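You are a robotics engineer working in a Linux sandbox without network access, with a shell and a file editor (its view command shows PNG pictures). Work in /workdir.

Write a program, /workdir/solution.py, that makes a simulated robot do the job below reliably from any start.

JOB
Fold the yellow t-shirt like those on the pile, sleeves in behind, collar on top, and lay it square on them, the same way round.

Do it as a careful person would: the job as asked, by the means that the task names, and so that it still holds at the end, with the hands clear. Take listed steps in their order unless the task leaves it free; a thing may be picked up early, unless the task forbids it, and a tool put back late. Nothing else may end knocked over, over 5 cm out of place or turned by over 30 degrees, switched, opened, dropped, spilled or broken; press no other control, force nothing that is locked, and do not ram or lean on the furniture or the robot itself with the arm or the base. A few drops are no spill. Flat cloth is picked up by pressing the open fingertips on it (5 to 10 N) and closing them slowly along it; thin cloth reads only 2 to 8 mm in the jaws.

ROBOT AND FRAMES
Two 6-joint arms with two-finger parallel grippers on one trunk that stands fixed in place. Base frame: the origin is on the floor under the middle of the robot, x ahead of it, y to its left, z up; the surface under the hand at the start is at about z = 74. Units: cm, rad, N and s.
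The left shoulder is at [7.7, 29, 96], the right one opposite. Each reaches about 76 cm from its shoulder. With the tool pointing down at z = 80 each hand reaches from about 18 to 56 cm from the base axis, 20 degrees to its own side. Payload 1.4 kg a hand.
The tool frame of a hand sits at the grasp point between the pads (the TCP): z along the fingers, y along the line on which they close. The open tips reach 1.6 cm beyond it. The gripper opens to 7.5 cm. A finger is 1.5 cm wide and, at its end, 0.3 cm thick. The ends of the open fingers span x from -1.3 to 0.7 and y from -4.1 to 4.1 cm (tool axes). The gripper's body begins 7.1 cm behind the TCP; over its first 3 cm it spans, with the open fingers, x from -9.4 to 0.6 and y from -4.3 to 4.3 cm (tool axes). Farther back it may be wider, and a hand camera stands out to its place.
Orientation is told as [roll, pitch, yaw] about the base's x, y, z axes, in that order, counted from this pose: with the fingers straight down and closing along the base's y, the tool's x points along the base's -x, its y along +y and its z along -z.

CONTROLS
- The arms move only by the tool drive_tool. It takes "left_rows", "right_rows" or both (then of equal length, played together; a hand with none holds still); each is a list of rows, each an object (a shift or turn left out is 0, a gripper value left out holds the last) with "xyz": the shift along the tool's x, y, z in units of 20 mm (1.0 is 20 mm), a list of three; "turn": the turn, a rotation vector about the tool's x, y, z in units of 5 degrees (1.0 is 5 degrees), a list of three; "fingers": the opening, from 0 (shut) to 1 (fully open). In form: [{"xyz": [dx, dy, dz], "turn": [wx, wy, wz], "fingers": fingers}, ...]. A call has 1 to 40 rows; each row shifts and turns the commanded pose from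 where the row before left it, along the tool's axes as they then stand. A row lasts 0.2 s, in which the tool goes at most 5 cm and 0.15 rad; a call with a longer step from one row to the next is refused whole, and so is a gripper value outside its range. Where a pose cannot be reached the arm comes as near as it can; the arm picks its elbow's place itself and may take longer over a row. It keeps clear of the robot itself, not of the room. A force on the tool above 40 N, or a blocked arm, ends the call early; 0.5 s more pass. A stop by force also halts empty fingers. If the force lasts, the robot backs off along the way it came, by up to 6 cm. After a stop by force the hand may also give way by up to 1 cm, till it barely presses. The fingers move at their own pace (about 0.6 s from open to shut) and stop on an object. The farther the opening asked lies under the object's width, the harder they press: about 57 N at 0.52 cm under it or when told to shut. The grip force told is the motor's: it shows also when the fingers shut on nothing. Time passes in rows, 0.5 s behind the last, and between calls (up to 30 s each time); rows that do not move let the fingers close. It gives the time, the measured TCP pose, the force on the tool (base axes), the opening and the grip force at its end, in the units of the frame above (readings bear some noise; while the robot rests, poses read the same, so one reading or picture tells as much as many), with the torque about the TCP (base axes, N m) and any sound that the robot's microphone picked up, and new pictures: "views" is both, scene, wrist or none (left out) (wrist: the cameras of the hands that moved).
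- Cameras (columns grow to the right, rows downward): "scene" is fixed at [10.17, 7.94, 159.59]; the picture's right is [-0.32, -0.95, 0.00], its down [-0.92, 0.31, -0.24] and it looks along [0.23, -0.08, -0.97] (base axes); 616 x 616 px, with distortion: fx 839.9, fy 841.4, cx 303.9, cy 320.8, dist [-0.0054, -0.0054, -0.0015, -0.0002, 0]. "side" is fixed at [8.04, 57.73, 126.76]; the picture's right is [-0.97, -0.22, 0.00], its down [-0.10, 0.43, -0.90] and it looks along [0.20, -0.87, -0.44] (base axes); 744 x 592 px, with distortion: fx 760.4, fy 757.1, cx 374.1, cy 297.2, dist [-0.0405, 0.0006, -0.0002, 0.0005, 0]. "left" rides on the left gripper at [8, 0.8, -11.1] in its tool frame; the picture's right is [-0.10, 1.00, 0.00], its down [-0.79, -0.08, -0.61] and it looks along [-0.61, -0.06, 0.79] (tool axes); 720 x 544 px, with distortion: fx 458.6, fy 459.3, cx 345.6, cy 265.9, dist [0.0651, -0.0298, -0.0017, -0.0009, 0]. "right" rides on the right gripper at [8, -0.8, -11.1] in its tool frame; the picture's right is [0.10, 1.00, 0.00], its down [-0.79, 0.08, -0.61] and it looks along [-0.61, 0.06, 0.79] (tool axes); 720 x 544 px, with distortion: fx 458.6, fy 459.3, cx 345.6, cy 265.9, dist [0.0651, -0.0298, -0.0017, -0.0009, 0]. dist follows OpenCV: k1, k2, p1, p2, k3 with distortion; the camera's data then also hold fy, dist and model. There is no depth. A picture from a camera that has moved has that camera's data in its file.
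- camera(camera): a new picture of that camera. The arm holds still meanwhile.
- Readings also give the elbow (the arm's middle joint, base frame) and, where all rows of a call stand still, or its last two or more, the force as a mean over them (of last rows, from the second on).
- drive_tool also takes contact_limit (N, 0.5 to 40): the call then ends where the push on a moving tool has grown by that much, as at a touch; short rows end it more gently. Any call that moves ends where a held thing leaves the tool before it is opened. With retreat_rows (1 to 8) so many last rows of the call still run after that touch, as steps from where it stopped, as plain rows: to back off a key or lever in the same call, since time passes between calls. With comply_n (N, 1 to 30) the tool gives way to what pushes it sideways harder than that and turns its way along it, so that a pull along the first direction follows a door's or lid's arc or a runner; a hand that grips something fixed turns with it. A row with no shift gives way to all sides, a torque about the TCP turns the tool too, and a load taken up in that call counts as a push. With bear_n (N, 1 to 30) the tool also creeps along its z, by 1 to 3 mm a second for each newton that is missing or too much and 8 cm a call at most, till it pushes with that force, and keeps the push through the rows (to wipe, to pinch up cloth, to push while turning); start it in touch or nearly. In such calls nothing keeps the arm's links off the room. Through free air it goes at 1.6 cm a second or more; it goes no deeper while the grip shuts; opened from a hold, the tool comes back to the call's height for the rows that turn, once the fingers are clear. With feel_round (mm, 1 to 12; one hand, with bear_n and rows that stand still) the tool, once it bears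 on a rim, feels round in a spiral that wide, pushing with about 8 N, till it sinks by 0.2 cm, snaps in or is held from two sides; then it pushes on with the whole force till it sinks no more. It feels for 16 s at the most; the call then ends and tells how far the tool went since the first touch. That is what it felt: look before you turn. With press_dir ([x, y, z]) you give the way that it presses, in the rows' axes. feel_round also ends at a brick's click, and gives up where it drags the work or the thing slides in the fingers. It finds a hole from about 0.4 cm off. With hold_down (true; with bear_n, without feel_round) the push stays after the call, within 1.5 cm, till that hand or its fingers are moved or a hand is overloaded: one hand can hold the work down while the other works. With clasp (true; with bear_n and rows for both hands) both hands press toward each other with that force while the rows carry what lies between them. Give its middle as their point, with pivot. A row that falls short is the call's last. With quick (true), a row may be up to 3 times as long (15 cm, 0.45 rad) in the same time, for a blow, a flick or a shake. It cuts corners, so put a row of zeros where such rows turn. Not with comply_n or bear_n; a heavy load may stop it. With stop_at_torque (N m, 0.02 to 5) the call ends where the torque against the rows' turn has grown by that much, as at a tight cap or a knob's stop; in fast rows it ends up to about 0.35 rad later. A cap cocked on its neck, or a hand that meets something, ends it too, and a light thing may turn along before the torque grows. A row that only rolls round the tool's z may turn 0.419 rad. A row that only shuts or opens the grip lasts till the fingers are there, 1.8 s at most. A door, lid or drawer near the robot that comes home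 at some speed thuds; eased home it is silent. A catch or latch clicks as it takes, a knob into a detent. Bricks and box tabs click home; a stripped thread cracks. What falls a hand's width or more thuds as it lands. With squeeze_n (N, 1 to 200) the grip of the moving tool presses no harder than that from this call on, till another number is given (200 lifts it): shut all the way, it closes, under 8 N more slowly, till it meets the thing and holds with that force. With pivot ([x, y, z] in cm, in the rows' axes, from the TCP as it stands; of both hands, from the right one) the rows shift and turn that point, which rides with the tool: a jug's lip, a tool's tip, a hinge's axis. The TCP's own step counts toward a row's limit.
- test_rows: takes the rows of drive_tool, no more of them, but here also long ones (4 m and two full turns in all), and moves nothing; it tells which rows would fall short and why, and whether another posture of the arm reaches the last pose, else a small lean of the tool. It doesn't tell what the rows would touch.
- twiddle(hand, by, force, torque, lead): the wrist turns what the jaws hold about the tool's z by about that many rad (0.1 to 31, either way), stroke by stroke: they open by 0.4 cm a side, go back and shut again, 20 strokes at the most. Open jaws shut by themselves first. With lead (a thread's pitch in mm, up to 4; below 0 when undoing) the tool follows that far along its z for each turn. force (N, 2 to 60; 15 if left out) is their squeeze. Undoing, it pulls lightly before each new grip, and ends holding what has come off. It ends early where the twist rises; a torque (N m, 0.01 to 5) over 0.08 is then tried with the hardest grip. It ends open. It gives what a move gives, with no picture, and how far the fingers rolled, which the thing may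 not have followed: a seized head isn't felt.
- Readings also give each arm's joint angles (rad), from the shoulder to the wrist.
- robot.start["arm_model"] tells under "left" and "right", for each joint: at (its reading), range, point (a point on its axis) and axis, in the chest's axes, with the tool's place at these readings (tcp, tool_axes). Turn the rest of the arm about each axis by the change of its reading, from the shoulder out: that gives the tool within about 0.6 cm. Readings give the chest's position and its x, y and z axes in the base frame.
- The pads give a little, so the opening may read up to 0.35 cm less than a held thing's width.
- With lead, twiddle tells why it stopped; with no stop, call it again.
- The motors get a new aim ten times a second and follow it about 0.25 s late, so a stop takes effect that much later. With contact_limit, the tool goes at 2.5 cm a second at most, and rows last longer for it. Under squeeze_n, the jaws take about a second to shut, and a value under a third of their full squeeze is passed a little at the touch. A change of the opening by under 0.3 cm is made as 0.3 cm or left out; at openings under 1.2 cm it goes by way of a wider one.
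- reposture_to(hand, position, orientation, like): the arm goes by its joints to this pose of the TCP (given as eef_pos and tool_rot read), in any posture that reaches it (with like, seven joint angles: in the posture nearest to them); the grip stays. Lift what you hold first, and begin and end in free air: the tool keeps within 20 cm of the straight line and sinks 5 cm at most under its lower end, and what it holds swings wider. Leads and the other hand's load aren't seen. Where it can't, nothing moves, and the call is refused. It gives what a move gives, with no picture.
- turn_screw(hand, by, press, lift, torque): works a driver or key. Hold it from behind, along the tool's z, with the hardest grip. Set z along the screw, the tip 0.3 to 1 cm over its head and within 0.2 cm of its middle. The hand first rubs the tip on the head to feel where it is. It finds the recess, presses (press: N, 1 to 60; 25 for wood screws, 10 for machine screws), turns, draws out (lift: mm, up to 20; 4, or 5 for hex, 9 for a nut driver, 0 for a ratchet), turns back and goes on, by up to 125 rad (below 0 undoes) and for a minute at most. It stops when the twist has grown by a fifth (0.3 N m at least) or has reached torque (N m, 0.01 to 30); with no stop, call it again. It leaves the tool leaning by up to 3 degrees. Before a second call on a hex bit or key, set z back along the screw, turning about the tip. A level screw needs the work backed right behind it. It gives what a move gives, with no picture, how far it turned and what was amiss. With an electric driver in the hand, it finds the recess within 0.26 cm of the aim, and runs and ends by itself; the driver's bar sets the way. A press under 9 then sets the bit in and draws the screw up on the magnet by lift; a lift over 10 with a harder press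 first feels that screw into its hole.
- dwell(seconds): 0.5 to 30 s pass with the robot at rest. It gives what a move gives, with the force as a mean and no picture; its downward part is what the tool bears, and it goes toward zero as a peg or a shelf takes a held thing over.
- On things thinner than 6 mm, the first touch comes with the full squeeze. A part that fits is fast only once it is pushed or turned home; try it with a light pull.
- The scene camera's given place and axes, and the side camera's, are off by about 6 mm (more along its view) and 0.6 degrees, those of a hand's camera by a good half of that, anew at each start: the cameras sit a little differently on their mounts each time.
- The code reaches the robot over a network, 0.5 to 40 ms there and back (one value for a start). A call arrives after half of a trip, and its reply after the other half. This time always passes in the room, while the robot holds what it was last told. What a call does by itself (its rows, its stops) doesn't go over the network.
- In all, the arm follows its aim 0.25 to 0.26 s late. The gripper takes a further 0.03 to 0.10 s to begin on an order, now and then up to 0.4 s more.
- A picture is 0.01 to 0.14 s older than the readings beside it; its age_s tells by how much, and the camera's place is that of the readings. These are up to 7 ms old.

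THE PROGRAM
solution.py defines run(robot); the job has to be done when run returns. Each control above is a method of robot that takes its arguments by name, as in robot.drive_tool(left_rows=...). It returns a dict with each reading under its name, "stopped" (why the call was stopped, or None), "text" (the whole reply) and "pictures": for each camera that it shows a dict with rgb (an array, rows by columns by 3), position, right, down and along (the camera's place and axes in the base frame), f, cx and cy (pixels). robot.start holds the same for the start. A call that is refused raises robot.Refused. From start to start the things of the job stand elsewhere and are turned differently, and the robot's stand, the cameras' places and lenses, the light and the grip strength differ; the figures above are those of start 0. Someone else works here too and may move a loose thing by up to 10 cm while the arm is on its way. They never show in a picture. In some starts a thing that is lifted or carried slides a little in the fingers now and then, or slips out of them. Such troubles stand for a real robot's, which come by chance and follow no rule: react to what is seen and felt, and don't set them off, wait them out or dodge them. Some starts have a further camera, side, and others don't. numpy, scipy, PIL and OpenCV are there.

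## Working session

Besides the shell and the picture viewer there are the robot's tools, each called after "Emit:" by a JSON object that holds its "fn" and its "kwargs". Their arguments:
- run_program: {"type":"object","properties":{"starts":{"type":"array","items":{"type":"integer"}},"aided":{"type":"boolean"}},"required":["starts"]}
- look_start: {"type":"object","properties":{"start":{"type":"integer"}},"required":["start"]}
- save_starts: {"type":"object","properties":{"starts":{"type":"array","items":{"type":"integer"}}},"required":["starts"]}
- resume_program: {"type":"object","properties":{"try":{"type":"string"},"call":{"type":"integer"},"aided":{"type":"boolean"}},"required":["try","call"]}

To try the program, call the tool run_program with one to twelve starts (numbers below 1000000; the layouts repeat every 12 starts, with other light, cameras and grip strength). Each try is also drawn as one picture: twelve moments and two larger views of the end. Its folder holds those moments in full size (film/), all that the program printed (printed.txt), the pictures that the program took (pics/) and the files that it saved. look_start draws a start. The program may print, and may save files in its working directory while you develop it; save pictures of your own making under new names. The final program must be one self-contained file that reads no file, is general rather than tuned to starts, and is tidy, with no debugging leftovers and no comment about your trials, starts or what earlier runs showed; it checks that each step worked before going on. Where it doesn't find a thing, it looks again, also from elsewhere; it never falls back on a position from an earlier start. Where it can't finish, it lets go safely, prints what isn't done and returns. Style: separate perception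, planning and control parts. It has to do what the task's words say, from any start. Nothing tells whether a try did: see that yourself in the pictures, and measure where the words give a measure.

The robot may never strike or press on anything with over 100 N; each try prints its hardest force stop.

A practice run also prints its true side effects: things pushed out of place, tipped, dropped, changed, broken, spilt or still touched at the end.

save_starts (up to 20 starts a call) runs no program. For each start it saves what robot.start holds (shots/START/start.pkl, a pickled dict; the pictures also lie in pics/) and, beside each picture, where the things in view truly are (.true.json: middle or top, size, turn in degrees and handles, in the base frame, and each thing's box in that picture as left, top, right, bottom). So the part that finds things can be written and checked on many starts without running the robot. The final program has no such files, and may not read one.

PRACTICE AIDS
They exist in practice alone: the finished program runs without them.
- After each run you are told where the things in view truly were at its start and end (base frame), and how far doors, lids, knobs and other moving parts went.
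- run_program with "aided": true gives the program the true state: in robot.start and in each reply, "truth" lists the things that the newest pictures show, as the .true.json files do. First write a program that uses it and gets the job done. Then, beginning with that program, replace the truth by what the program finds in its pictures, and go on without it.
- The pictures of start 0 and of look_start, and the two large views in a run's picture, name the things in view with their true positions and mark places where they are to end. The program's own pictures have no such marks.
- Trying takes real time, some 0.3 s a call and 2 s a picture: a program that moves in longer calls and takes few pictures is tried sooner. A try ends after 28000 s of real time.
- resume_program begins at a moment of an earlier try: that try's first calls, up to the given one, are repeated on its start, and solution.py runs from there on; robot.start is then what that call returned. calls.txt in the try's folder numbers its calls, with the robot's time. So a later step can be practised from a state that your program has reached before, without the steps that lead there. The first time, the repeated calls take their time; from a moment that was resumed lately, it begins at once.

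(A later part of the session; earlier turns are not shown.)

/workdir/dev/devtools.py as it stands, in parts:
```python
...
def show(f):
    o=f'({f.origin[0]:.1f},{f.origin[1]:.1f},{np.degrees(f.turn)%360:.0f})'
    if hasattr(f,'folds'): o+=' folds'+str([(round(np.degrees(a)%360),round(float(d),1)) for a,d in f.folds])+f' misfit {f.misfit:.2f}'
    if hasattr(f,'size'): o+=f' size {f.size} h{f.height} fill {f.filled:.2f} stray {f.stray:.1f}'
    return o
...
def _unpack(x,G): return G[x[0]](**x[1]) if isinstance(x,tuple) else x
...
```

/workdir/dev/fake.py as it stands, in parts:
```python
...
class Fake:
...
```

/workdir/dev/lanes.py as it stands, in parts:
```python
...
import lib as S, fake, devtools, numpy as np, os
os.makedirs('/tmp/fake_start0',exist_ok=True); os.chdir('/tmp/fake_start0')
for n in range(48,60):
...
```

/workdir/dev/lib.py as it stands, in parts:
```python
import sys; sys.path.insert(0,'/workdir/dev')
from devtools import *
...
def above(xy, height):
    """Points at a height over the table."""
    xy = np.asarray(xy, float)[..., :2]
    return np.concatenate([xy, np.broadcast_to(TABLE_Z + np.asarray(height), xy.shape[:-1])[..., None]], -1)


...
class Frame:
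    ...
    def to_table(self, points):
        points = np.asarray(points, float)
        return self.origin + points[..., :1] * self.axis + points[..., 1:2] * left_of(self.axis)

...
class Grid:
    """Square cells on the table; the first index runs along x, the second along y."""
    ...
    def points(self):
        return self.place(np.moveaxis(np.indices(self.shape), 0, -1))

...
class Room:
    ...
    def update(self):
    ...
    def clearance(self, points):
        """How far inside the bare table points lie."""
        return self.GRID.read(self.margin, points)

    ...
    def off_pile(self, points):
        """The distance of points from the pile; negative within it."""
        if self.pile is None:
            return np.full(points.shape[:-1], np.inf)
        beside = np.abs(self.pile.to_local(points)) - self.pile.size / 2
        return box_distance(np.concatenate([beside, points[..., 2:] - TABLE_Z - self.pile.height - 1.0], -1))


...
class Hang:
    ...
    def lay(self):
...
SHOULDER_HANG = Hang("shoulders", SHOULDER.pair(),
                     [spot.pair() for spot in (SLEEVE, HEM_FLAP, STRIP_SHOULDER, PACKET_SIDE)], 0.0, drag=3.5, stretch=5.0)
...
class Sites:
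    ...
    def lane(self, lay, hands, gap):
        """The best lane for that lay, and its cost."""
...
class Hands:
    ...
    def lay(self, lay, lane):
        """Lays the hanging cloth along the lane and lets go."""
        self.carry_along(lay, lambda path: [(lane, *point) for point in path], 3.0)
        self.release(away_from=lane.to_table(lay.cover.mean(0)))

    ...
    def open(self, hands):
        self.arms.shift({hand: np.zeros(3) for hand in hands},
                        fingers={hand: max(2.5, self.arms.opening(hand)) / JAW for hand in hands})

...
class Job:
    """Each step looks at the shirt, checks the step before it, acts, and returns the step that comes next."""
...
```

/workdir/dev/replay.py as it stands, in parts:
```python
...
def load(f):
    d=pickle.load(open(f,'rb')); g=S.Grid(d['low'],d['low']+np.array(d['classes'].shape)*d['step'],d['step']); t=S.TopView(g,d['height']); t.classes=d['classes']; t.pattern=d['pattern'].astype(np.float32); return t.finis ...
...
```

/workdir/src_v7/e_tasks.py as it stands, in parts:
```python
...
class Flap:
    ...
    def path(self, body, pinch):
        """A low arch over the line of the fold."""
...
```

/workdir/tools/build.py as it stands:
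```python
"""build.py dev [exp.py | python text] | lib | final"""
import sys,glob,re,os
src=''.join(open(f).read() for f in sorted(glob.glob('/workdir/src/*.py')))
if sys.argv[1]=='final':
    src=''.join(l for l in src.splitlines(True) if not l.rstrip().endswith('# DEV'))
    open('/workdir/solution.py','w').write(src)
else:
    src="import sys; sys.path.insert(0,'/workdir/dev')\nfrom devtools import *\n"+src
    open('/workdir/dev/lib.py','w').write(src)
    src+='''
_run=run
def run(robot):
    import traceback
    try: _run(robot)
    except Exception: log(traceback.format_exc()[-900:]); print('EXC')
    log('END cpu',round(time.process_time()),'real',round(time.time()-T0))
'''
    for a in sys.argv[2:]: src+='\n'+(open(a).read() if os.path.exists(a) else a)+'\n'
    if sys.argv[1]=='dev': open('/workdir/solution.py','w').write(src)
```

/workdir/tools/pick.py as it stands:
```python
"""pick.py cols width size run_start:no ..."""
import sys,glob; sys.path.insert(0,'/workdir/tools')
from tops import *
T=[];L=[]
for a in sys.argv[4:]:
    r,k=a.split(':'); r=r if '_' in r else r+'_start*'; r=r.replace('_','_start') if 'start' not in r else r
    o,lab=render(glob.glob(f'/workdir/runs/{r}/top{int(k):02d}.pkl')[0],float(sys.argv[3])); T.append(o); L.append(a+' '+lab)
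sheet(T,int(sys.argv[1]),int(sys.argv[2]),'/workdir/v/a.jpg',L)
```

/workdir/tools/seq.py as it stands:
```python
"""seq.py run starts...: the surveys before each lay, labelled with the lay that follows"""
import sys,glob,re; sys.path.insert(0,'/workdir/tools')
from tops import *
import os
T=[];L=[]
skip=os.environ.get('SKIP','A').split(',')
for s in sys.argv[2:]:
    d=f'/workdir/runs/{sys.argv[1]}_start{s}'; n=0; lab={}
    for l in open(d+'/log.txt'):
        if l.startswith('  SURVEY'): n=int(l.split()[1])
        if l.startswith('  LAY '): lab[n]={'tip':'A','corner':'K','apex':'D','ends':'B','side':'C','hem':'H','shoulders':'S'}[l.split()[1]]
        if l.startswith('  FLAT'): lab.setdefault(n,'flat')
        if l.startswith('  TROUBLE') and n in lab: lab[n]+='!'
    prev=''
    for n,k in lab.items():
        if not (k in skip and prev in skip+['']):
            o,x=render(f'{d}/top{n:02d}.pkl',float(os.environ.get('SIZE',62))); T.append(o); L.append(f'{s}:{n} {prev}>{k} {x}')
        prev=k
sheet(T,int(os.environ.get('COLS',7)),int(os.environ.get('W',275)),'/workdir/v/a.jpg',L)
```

```bash
cd /workdir && SKIP=A COLS=8 W=240 python3 tools/seq.py 106 71 && cp v/a.jpg v/b.jpg; python3 tools/pick.py 6 320 60 106_71:17 106_71:18 106_71:19 106_71:20 106_71:21 106_71:23 106_65:7 106_65:8 106_65:9 106_65:10 106_65:11 106_65:13 106_64:9 106_64:10 106_64:11 106_64:12 106_64:14 106_65:22; python3 -c "
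from PIL import Image
a=Image.open('v/b.jpg');b=Image.open('v/a.jpg');c=Image.new('RGB',(max(a.width,b.width),a.height+b.height));c.paste(a,(0,0));c.paste(b,(0,a.height));c.save('v/c.jpg')"; awk '/STRIP/{p=1} /PACKET/{exit} p' runs/106_start71/log.txt | cut -c1-200 | head -30; awk '/LAY shoulders/{p=1} /TROUBLE/{exit} p' runs/106_start71/log.txt | cut -c1-200 | head -40
```

```text
  STRIP (48.6,19.8,190) size [36.9 18.6] h0.6 fill 0.91 stray 0.5
  pinch {'left': (array([36.4, 22.9]), -1.0, array([ -4., -30.])), 'right': (array([35.2, 10.6]), 1.0, array([-7., 17.]))} 0.92
t=874.6 (6s) l:[33.8 23.7 78.9] e[-0.5 0.3 -0.2] 2.0d F[-2. -1. 1.] w4.28 r:[33.9 9.6 79.1] e[ 0.5 0.3 -0. ] 2.0d F[-2. -3. 0.] w4.34  
t=875.3 (0s) l:[34. 23.5 79. ] e[-0.4 -0. -0.1] 1.2d F[-2. -0. 2.] w4.28 r:[33.9 9.4 79. ] e[ 0.4 0.1 -0.1] 1.1d F[-2. -2. 1.] w4.34  
  close left [ 0.4 -0.1] 0.58
  close right [ 0.1 -0.1] 0.6
t=876.7 (3s) l:[34. 24.3 76.9] e[-0.5 -0.1 -0. ] 1.2d F[-1. -2. 1.] w4.28  
t=882.2 (24s) l:[35.8 23. 74.2] e[-0.7 -0.8 -0. ] 2.2d F[-3. 1. 8.] w0.31  
t=883.4 (5s) r:[33.4 8.9 77. ] e[0.3 0.1 0.1] 0.6d F[-0. -0. 1.] w4.34  
t=887.8 (24s) r:[35.2 10.9 74.7] e[0.4 0.8 0. ] 2.5d F[-3. -4. 8.] w0.34  
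  HELD [0.31, 0.34] 13.4
t=890.8 (16s) l:[27. 21.5 86.1] e[ 0. -0.3 -0.7] 1.6d F[3. 0. 0.] w0.28 r:[28.  8.6 85.9] e[ 0.3 0.1 -0.6] 1.5d F[ 1. 2. -1.] w0.34  
  HALVE (35.8,16.7,10) held [13.1  0.8] hem [1.2 1.3] 19.0
  violation 3.74
t=896.9 (34s) l:[48.9 26.2 76.6] e[-0.2 -0. -0.2] 0.9d F[-1. -1. 2.] w0.28 r:[54.4 13.9 76.5] e[-0.3 0.2 -0.3] 1.6d F[-3. -2. 4.] w0.31  
t=902.4 (30s) l:[48.7 26.3 76.5] e[-0.4 0. -0.3] 0.5d F[ 1. -0. 0.] w2.48 r:[54.9 13.6 76.9] e[0.2 0. 0.1] 0.9d F[-1. -1. 2.] w2.51  
  violation 5.15
  violation 5.19
  violation 5.45
t=904.2 (10s) l:[49. 26.3 82. ] e[-0.1 -0. -0.7] 1.2d F[-0. -1. -1.] w2.48 r:[55.1 13.7 82.7] e[ 0.4 0.1 -0.1] 1.5d F[ 2. 2. -2.] w2.51  
STEP lay_on_pile t 904.2 call 590
t=908.9 (8s) l:[27.7 44. 99.2] e[-0.2 -0. -0.7] 1.7d F[-1. 0. -1.] w7.5  
t=912.9 (8s) r:[ 39.9 -16.4 105.2] e[-0.  0.4 -0.4] 1.4d F[ 2. -1. 1.] w7.47  
t=913.7 (0s) r:[ 39.8 -16.6 105.2] e[-0.2 0.2 -0.5] 1.1d F[1. 1. 0.] w7.47  
t=916.3 (3s) r:[ 47. -23.2 106.9] e[-0.3 -0.2 -0.4] 1.8d F[2. 1. 2.] w7.47  
t=917.0 (0s) r:[ 47. -23.2 106.9] e[-0.3 -0.2 -0.4] 1.4d F[-1. -1. -2.] w7.47  
t=921.3 (4s) r:[ 41.1 -7.1 107. ] e[-0.  0.1 -0.3] 1.9d F[-3. -2. -2.] w7.47  
t=922.1 (0s) r:[ 41.1 -7.2 107. ] e[-0.1 0. -0.3] 0.7d F[-1. -0. -2.] w7.47  
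  T [[52.5, 27.1, 75.5], [55.9, 14.0, 74.9], [48.5, 21.7, 75.4], [47.7, 21.9, 75.2]] [50.5, 16.9, 77.0] 0.26 80.0
  SURVEY 22 area 292 t 922.1 cpu 111 real 2855
  LAY shoulders (28.5,19.5,0) 5.0
  pinch {'left': (array([55.9, 20.7]), -10.0, array([22., 20.])), 'right': (array([34.9, 11.6]), -20.0, array([ 38., -19.]))} 1.72
  violation 3.55
  violation 4.82
  violation 7.03
  IN TURN left 0.0 3.58
  IN TURN right 1.02 1.29
  violation 1.02
t=312.2 (13s) r:[35. 10.9 78.8] e[ 0.2 0.7 -0. ] 2.0d F[-1. -3. 1.] w3.47  
  violation 1.44
t=315.5 (3s) l:[57. 19.4 78.9] e[-0.3 -0.2 0.1] 1.8d F[-4. 0. -0.] w3.5  
t=316.2 (1s) l:[57.2 19.7 79. ] e[-0.1 0.1 0.2] 0.6d F[-4. 1. -0.] w3.5 r:[34.7 9.9 78.9] e[-0.1 -0.3 0.1] 0.8d F[-1. -4. 1.] w3.47  
  close left [ 0.1 -0.4] 0.57
  close right [-1.1  0.4] 0.51
t=317.7 (3s) l:[56.5 19.1 76.6] e[-0.  0.1 0.3] 0.5d F[-0. 0. 1.] w3.5  
t=321.7 (16s) l:[56.4 20. 74.3] e[ 1. -0.3 -0. ] 1.9d F[ 2. -3. 7.] w0.15  
t=323.0 (7s) r:[33.5 10.2 76.7] e[ 0. -0.5 0.3] 1.2d F[0. 0. 1.] w3.47  
t=327.0 (22s) r:[34.8 11.4 74.9] e[ 0.6 -0.8 -0. ] 2.7d F[-2. -4. 7.] w0.22  
  HELD [0.15, 0.22] 22.9
  violation 2.13
  violation 4.57
  violation 7.17
  SHORTER 1.0
  violation 2.09
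  violation 4.57
  violation 7.16
  SHORTER 0.9
  violation 2.05
  violation 4.54
  violation 7.15
```

View /workdir/v/c.jpg

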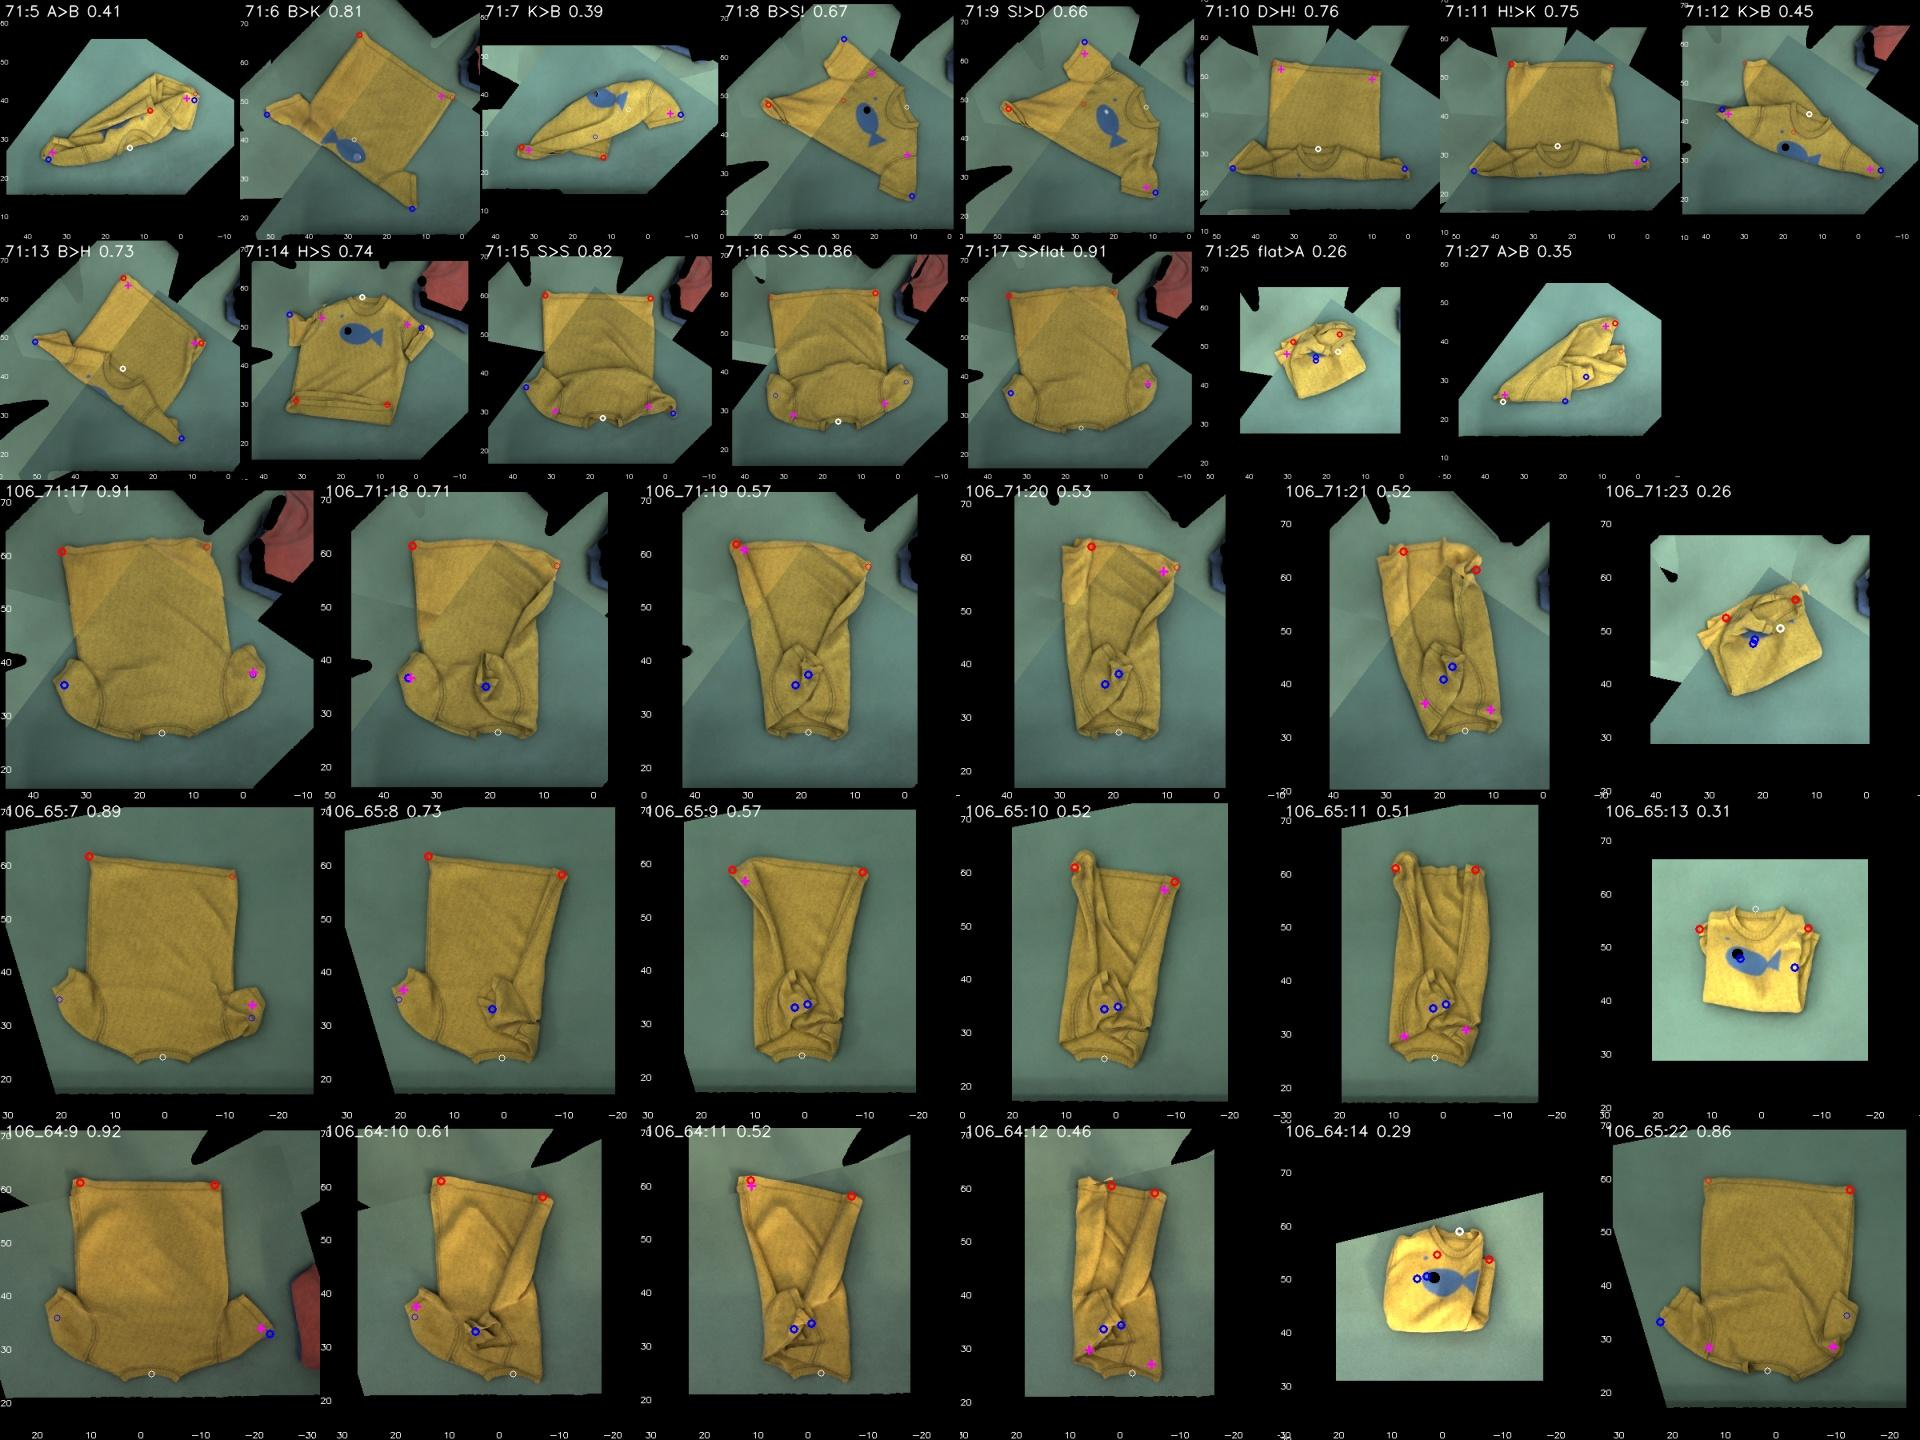

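```bash
cd /workdir && cat src/d_motion.py
```

```text
# ======================================================================================
# Planning: arm motions
# ======================================================================================

@dataclass
class Goal:
    """Where the fingertips are to go. The tool's axes are given, or left to the planner."""
    tip: np.ndarray
    axes: np.ndarray = None
    yaw: float = None        # yaw and lean are wished for, where axes is not given
    lean: np.ndarray = None
    fingers: float = None


@dataclass
class Pinch:
    """A hold on the cloth's edge: one finger stands on the cloth at place, the other sweeps the edge toward it."""
    place: np.ndarray
    outward: np.ndarray
    opening: float = 3.8
    height: float = 0.3
    strictness: float = 10.0     # the cost of closing askew to outward
    twist: float = 0.0           # how far the wrist will have to turn while it holds
    floor: float = 0.0           # the height of what the cloth lies on
    scoop: float = 0.0           # the outer finger is lowered by this tilt, to reach the table beside a stack

    @property
    def middle(self):
        return self.place + self.outward * self.opening / 2


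class MotionPlanner:
    """Chooses the tool's orientation along given fingertip paths, clear of joint stops, robot and room."""

    PLINTH = np.array([16.6, 44.0, 88.0])     # front, side and top of the beam that bears the arms
    NODE_SPACING = 6.0
    ROW_TURN = 0.135
    POSTURES = np.radians(np.array([(yaw, out, across) for yaw in range(-105, 106, 15)
                                    for out in range(-36, 101, 8) for across in (-28, -14, 0, 14, 28)], float))

    PINCHES = np.radians(np.array([(side + skew, lean) for side in (-90, 90) for skew in range(-60, 61, 10)
                                   for lean in range(-60, 61, 6)], float))
    CAMERA = np.array([8.0, 0.0, -12.7])      # from the fingertips, in tool axes
    SIGHT = np.array([-0.37, 0.0, 0.93])      # through the middle of the picture's free half

    def __init__(self, arms, room):
        self.arms, self.room = arms, room
        steps = (self.POSTURES[:, None] - self.POSTURES[None]).astype(np.float32)
        self.change = (steps ** 2).sum(-1)
        self.caution = 0.0       # cm added to the margins, where the robot refuses a path

    def strain(self, hand, joints, spare, reserve):
        """How far (about cm) an arm comes too near its joints' stops and its full reach."""
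        gaps = 20 * (self.arms[hand].joint_room(joints) - 0.07), spare - reserve
        return sum(np.maximum(self.caution - gap, 0) for gap in gaps)

    def violation(self, hand, tip, axes, reserve=1.6):
        """How far (about cm) poses go beyond what is safe; 0 where they are fine.

        The robot judges its own limits by the joints as read; the room meets the arm where it truly is."""
        arm, radius = self.arms[hand], ArmModel.RADII[ArmModel.HAND]
        joints, spare = arm.solve(tip - arm.offset, axes)
        spare = np.minimum(spare, arm.spare_at(joints[..., 2] - arm.errors[2]))
        balls = arm.balls(joints - arm.errors)[..., ArmModel.HAND, :]
        body = arm.balls(joints)[..., ArmModel.BODY, :] + arm.offset
        beyond = np.abs(balls) - self.PLINTH
        beyond[..., 0] = balls[..., 0] - self.PLINTH[0]
        plinth = box_distance(beyond) - radius
        column, other_column = (np.hypot(self.arms[each].distance(balls), np.maximum(balls[..., 2] - 108, 0)) - radius
                                for each in (hand, OTHER[hand]))
        pole = length(balls[..., :2]) - radius
        ground = body[..., 2] - ArmModel.RADII[ArmModel.BODY] - self.room.height(body)
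        walls = np.minimum((self.room.off_walls(body) - ArmModel.RADII[ArmModel.BODY]).min(-1), self.room.off_walls(tip) - 2.0)
        gaps = plinth.min(-1) - 2.0, column.min(-1) - 10.0, other_column.min(-1) - 8.0, pole.min(-1) - 8.0
        return (self.strain(hand, joints - arm.errors, spare, reserve) + np.maximum(2.0 - ground.min(-1), 0)
                + sum(np.maximum(self.caution - gap, 0) for gap in gaps)
                + 2 * np.maximum(1.0 - walls, 0) + 3 * np.maximum(1.0 - self.room.off_pile(tip), 0))

    def crowding(self, balls, other_balls):
        """Like violation, for the gap between the arms, for every pair of poses; a wide gap is liked best."""
        radii, gap = ArmModel.RADII + 1.3 * (ArmModel.BALLS[:, 0] < 6), np.inf
        for mine, others in zip(balls, other_balls):
            gaps = cdist(mine.reshape(-1, 3), others.reshape(-1, 3)).reshape(mine.shape[:-1] + (-1, len(radii)))
            gap = np.minimum(gap, (gaps - radii - radii[:, None, None]).min((-1, -3)) - self.caution)
        return np.maximum(3.5 - gap, 0) + 0.004 * np.clip(9.5 - gap, 0, 6) ** 2

    def balls(self, hand, tip, axes):
        """The arm's balls: first where they truly are, then where the robot takes them to be."""
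        arm = self.arms[hand]
        joints = arm.solve(tip - arm.offset, axes)[0]
        return np.array([arm.balls(joints) + arm.offset, arm.balls(joints - arm.errors)])

    def posture_of(self, hand, tip, axes):
        bearing = self.arms[hand].bearing(tip)
        yaw, lean = yaw_and_lean(axes)
        return np.array([wrap(yaw - bearing), lean @ direction(bearing), lean @ left_of(direction(bearing))])

    def axes_of(self, hand, tip, postures):
        bearing = self.arms[hand].bearing(tip)
        out = direction(bearing)
        return tool_axes(bearing + postures[..., 0], postures[..., 1:2] * out + postures[..., 2:3] * left_of(out))

    def viewpoint(self, hand, target, distance, posture, other_pose):
        """A safe pose, near that posture, from which the hand's camera sees target beside the fingers."""
        axes = self.axes_of(hand, target, self.POSTURES)
        stretch = np.array([0.8, 1.0, 1.25, 1.55])[:, None]
        tips = target - axes @ self.CAMERA - distance * stretch[..., None] * (axes @ self.SIGHT)
        axes = np.broadcast_to(axes, tips.shape + (3,))
        cost = ((self.POSTURES - posture) ** 2 @ [0.4, 1, 1] + 2 * (stretch - 1) ** 2
                + 5 * np.maximum(TABLE_Z + TRAVEL - tips[..., 2], 0)
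                + 5 * self.violation(hand, tips, axes)
                + 5 * self.crowding(self.balls(hand, tips, axes), self.balls(OTHER[hand], *other_pose))[..., 0])
        best = np.unravel_index(cost.argmin(), cost.shape)
        return Goal(tips[best], axes[best], fingers=1.0)

    def pinch_postures(self, hand, pinch):
        """Axes with both fingertips level, and how awkward each is."""
        turn, lean = self.PINCHES.T
        yaw = turn + heading(pinch.outward)
        roll = wrap(yaw - self.arms[hand].bearing(pinch.middle))
        cost = (0.04 * roll ** 2 + 0.04 * (roll + pinch.twist) ** 2 + 4 * np.maximum(np.abs(roll + pinch.twist) - 1.8, 0) ** 2
                + lean ** 2 + pinch.strictness * np.cos(turn) ** 2)
        tilt = rotation(np.c_[direction(yaw), 0 * yaw] * pinch.scoop * np.sign(turn)[:, None])
        return tilt @ tool_axes(yaw, lean[:, None] * direction(yaw)), cost

    def pinch_options(self, hand, pinch):
        """The best axes for a pinch, their cost and their balls."""
        tip = above(pinch.middle, pinch.height)
        axes, cost = self.pinch_postures(hand, pinch)
        balls = self.balls(hand, tip, axes)
        fingers = self.room.off_pile(balls[0, :, ArmModel.FINGERS]) - ArmModel.RADII[ArmModel.FINGERS]
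        cost += 5 * (self.violation(hand, tip, axes, reserve=2.8) + np.maximum(1.0 - fingers.min(-1), 0))
        order = cost.argsort()[:80]
        return axes[order], cost[order], balls[:, order]

    def pinch_axes(self, pinches):
        """Tool axes for pinches (hand: Pinch) that are made together, and the cost of that choice."""
        options = {hand: self.pinch_options(hand, pinch) for hand, pinch in pinches.items()}
        if len(options) == 1:
            (hand, (axes, cost, _)), = options.items()
            return {hand: axes[0]}, cost[0]
        (left, left_cost, left_balls), (right, right_cost, right_balls) = (options[hand] for hand in HANDS)
        cost = left_cost[:, None] + right_cost + 5 * self.crowding(left_balls, right_balls)
        i, j = np.unravel_index(cost.argmin(), cost.shape)
        return {"left": left[i], "right": right[j]}, cost[i, j]

    def orient(self, hand, nodes, other_balls):
        """Axes for each node, by dynamic programming over a grid of postures."""
        options, back, total = [], [], np.zeros(1)
        for i, node in enumerate(nodes):
            if node.axes is None:
                postures = self.POSTURES
                axes = self.axes_of(hand, node.tip, postures)
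                cost = postures ** 2 @ [0.05, 0.25, 0.5]
                if node.yaw is not None:
                    cost += 0.8 * wrap(postures[:, 0] + self.arms[hand].bearing(node.tip) - node.yaw) ** 2
                if node.lean is not None:
                    cost += 2.0 * ((axes[:, :2, 2] - unit(node.lean) * math.sin(length(node.lean))) ** 2).sum(-1)
                alone = self.violation(hand, node.tip, axes)
                cost += 5 * alone
                if other_balls is not None:
                    near = alone < alone.min() + 1.0
                    cost[near] += 5 * self.crowding(self.balls(hand, node.tip, axes[near]), other_balls[:, i])[:, 0]
                    cost[~near] += 50
            else:
                postures, axes, cost = self.posture_of(hand, node.tip, node.axes)[None], node.axes[None], 0.0
            if options:
                before = options[-1][0]
                change = self.change if len(before) == len(postures) > 1 else \
                    ((postures[:, None] - before[None]) ** 2).sum(-1)
                through = 4 * change + total.astype(np.float32)
                back.append(through.argmin(1))
                total = through.min(1) + cost
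            options.append((postures, axes))
        picks = [int(total.argmin())]
        for step in reversed(back):
            picks.append(step[picks[-1]])
        return np.array([axes[pick] for (_, axes), pick in zip(options, reversed(picks))])

    def worst(self, paths):
        """The worst violation along both arms' paths (hand: tips, axes), which run in step."""
        crowding = np.diagonal(self.crowding(*(self.balls(hand, *paths[hand]) for hand in HANDS)))
        violation = crowding + sum(self.violation(hand, *paths[hand]) for hand in HANDS)
        easing = violation <= np.minimum.accumulate(violation) + 0.05      # the way out of a tight spot
        return violation[~easing].max(initial=violation[-1])

    def plan(self, poses, goals, speed):
        """Tracks from poses (hand: tip, axes) through goals (hand: list of Goal), both hands in step.

        A track holds a tip, axes and fingers for each row. Returns the tracks and the worst violation."""
        nodes, ends = {hand: [Goal(*poses[hand])] for hand in goals}, []
        for leg in zip(*goals.values()):
            count = max(length(goal.tip - nodes[hand][-1].tip) for hand, goal in zip(goals, leg))
            count = max(1, math.ceil(count / (self.NODE_SPACING - self.caution)))
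            for hand, goal in zip(goals, leg):
                last = nodes[hand][-1]
                steady = last.axes is not None and goal.axes is not None and np.abs(last.axes - goal.axes).max() < 0.1
                nodes[hand] += [Goal(last.tip + (goal.tip - last.tip) * i / count, goal.axes if steady else None,
                                     goal.yaw, goal.lean) for i in range(1, count)] + [goal]
            ends.append(len(nodes[hand]) - 1)

        def still(count):
            return {hand: [np.repeat(part[None], count, 0) for part in poses[hand]] for hand in HANDS if hand not in goals}

        paths = still(ends[-1] + 1)
        for hand in list(goals) * len(goals):
            if hand not in paths or self.worst(paths) > 0.05:
                other = self.balls(OTHER[hand], *paths[OTHER[hand]]) if OTHER[hand] in paths else None
                paths[hand] = np.array([node.tip for node in nodes[hand]], float), self.orient(hand, nodes[hand], other)
        tracks = self.timed({hand: paths[hand] for hand in goals}, goals, ends, speed)
        rows = {hand: [np.array(part) for part in zip(poses[hand], *(row[:2] for row in track))]
                for hand, track in tracks.items()}
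        return tracks, self.worst({**still(len(tracks[hand]) + 1), **rows})

    def timed(self, paths, goals, ends, speed):
        """Cuts paths into rows of at most speed cm, with a row's end at each goal."""
        turns = {hand: rotation_vector(np.swapaxes(axes[:-1], 1, 2) @ axes[1:]) for hand, (_, axes) in paths.items()}
        spans = np.max([np.maximum(length(np.diff(tips, axis=0)) / speed, length(turns[hand]) / self.ROW_TURN)
                        for hand, (tips, _) in paths.items()], 0)
        clock = np.r_[0, np.cumsum(spans + 1e-6)]
        tracks = {hand: [] for hand in paths}
        for leg, (first, last) in enumerate(zip([0] + ends, ends)):
            moments = np.linspace(clock[first], clock[last], math.ceil(clock[last] - clock[first]) + 1)[1:]
            for place in np.interp(moments, clock, np.arange(len(clock))):
                node = min(int(place), last - 1)
                part = place - node
                for hand, (tips, axes) in paths.items():
                    tracks[hand].append((tips[node] * (1 - part) + tips[node + 1] * part,
                                         axes[node] @ rotation(turns[hand][node] * part), goals[hand][leg].fingers))
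        return tracks
```

```bash
cd /workdir && cat > dev/lanepic.py <<'E'
import sys,glob,pickle; sys.path[:0]=['/workdir','/workdir/dev']
import lib as S, fake, devtools, numpy as np, os, cv2
os.makedirs('/tmp/fake_start0',exist_ok=True); os.chdir('/tmp/fake_start0')
ims=[]
for r,n in [a.split('_') for a in sys.argv[1:]]:
    n=int(n); job=S.Job(fake.Fake(n%60)); s=pickle.load(open(sorted(glob.glob(f'/workdir/runs/{r}_start{n}/state0*.pkl'))[1],'rb'))
    job.room.seen=s['seen']; job.room.pile=devtools._unpack(s['pile'],vars(S)); job.room.update(); o=f'{n}:'
    g=S.Grid((10,-70),(95,85),0.2); P=g.points(); c=job.room.clearance(P.reshape(-1,2)).reshape(P.shape[:2]); pl=job.room.off_pile(S.above(P.reshape(-1,2),0)).reshape(P.shape[:2])
    im=np.zeros(P.shape[:2]+(3,),np.uint8); im[c>0]=(90,120,90); im[c>2]=(110,150,110); im[pl<0.1]=(40,40,200)
    def px(p): return ((np.asarray(p)-(10,-70))/0.2)[...,::-1].astype(np.int32)
    def f(lay,hands,gap,col):
        l,c=job.sites.lane(lay,hands,gap); cv2.polylines(im,[px(l.to_table(lay.cover))],True,col,2)
        return f' |{lay.name} {devtools.show(l).replace(".0","")} {c:.0f} c{job.sites.parts[0]:.0f} s{job.sites.parts[1]:.0f}'
    o+=f(S.SHOULDER_HANG.lay(),S.HANDS,S.SHOULDER_HANG.width,(0,255,255))+f(S.BY_BOTH_ENDS,S.HANDS,45,(255,0,0))+f(S.BY_APEX,S.HANDS,33,(255,0,255))+f(S.BY_APEX,S.HANDS,23,(255,255,255))
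    for h in S.OTHER_HANGS: o+=f(h.lay(),S.HANDS,h.width,(0,0,0))
    print(o); ims.append(im[::-1,::-1])
cv2.imwrite('/workdir/v/a.jpg',np.hstack(ims))
E
python3 tools/build.py lib; python3 dev/lanepic.py 106_70 106_71
```

```text
70: |shoulders (37.5,24,345) 11 c2 s7 |ends (34.5,34.5,350) 9 c5 s3 |apex (31.5,31.5,345) 25 c16 s3 |apex (33,-12,10) 32 c23 s2 |hem (34.5,28.5,350) 5 c1 s2 |side (31.5,28.5,340) 32 c8 s17 |side (30,28.5,330) 83 c25 s40
71: |shoulders (28.5,19.5,0) 5 c0 s4 |ends (36,28.5,330) 10 c2 s5 |apex (24,24,0) 7 c1 s1 |apex (28.5,34.5,340) 12 c2 s2 |hem (25.5,16.5,0) 1 c0 s0 |side (25.5,19.5,355) 16 c0 s12 |side (24,13.5,350) 21 c1 s14
```

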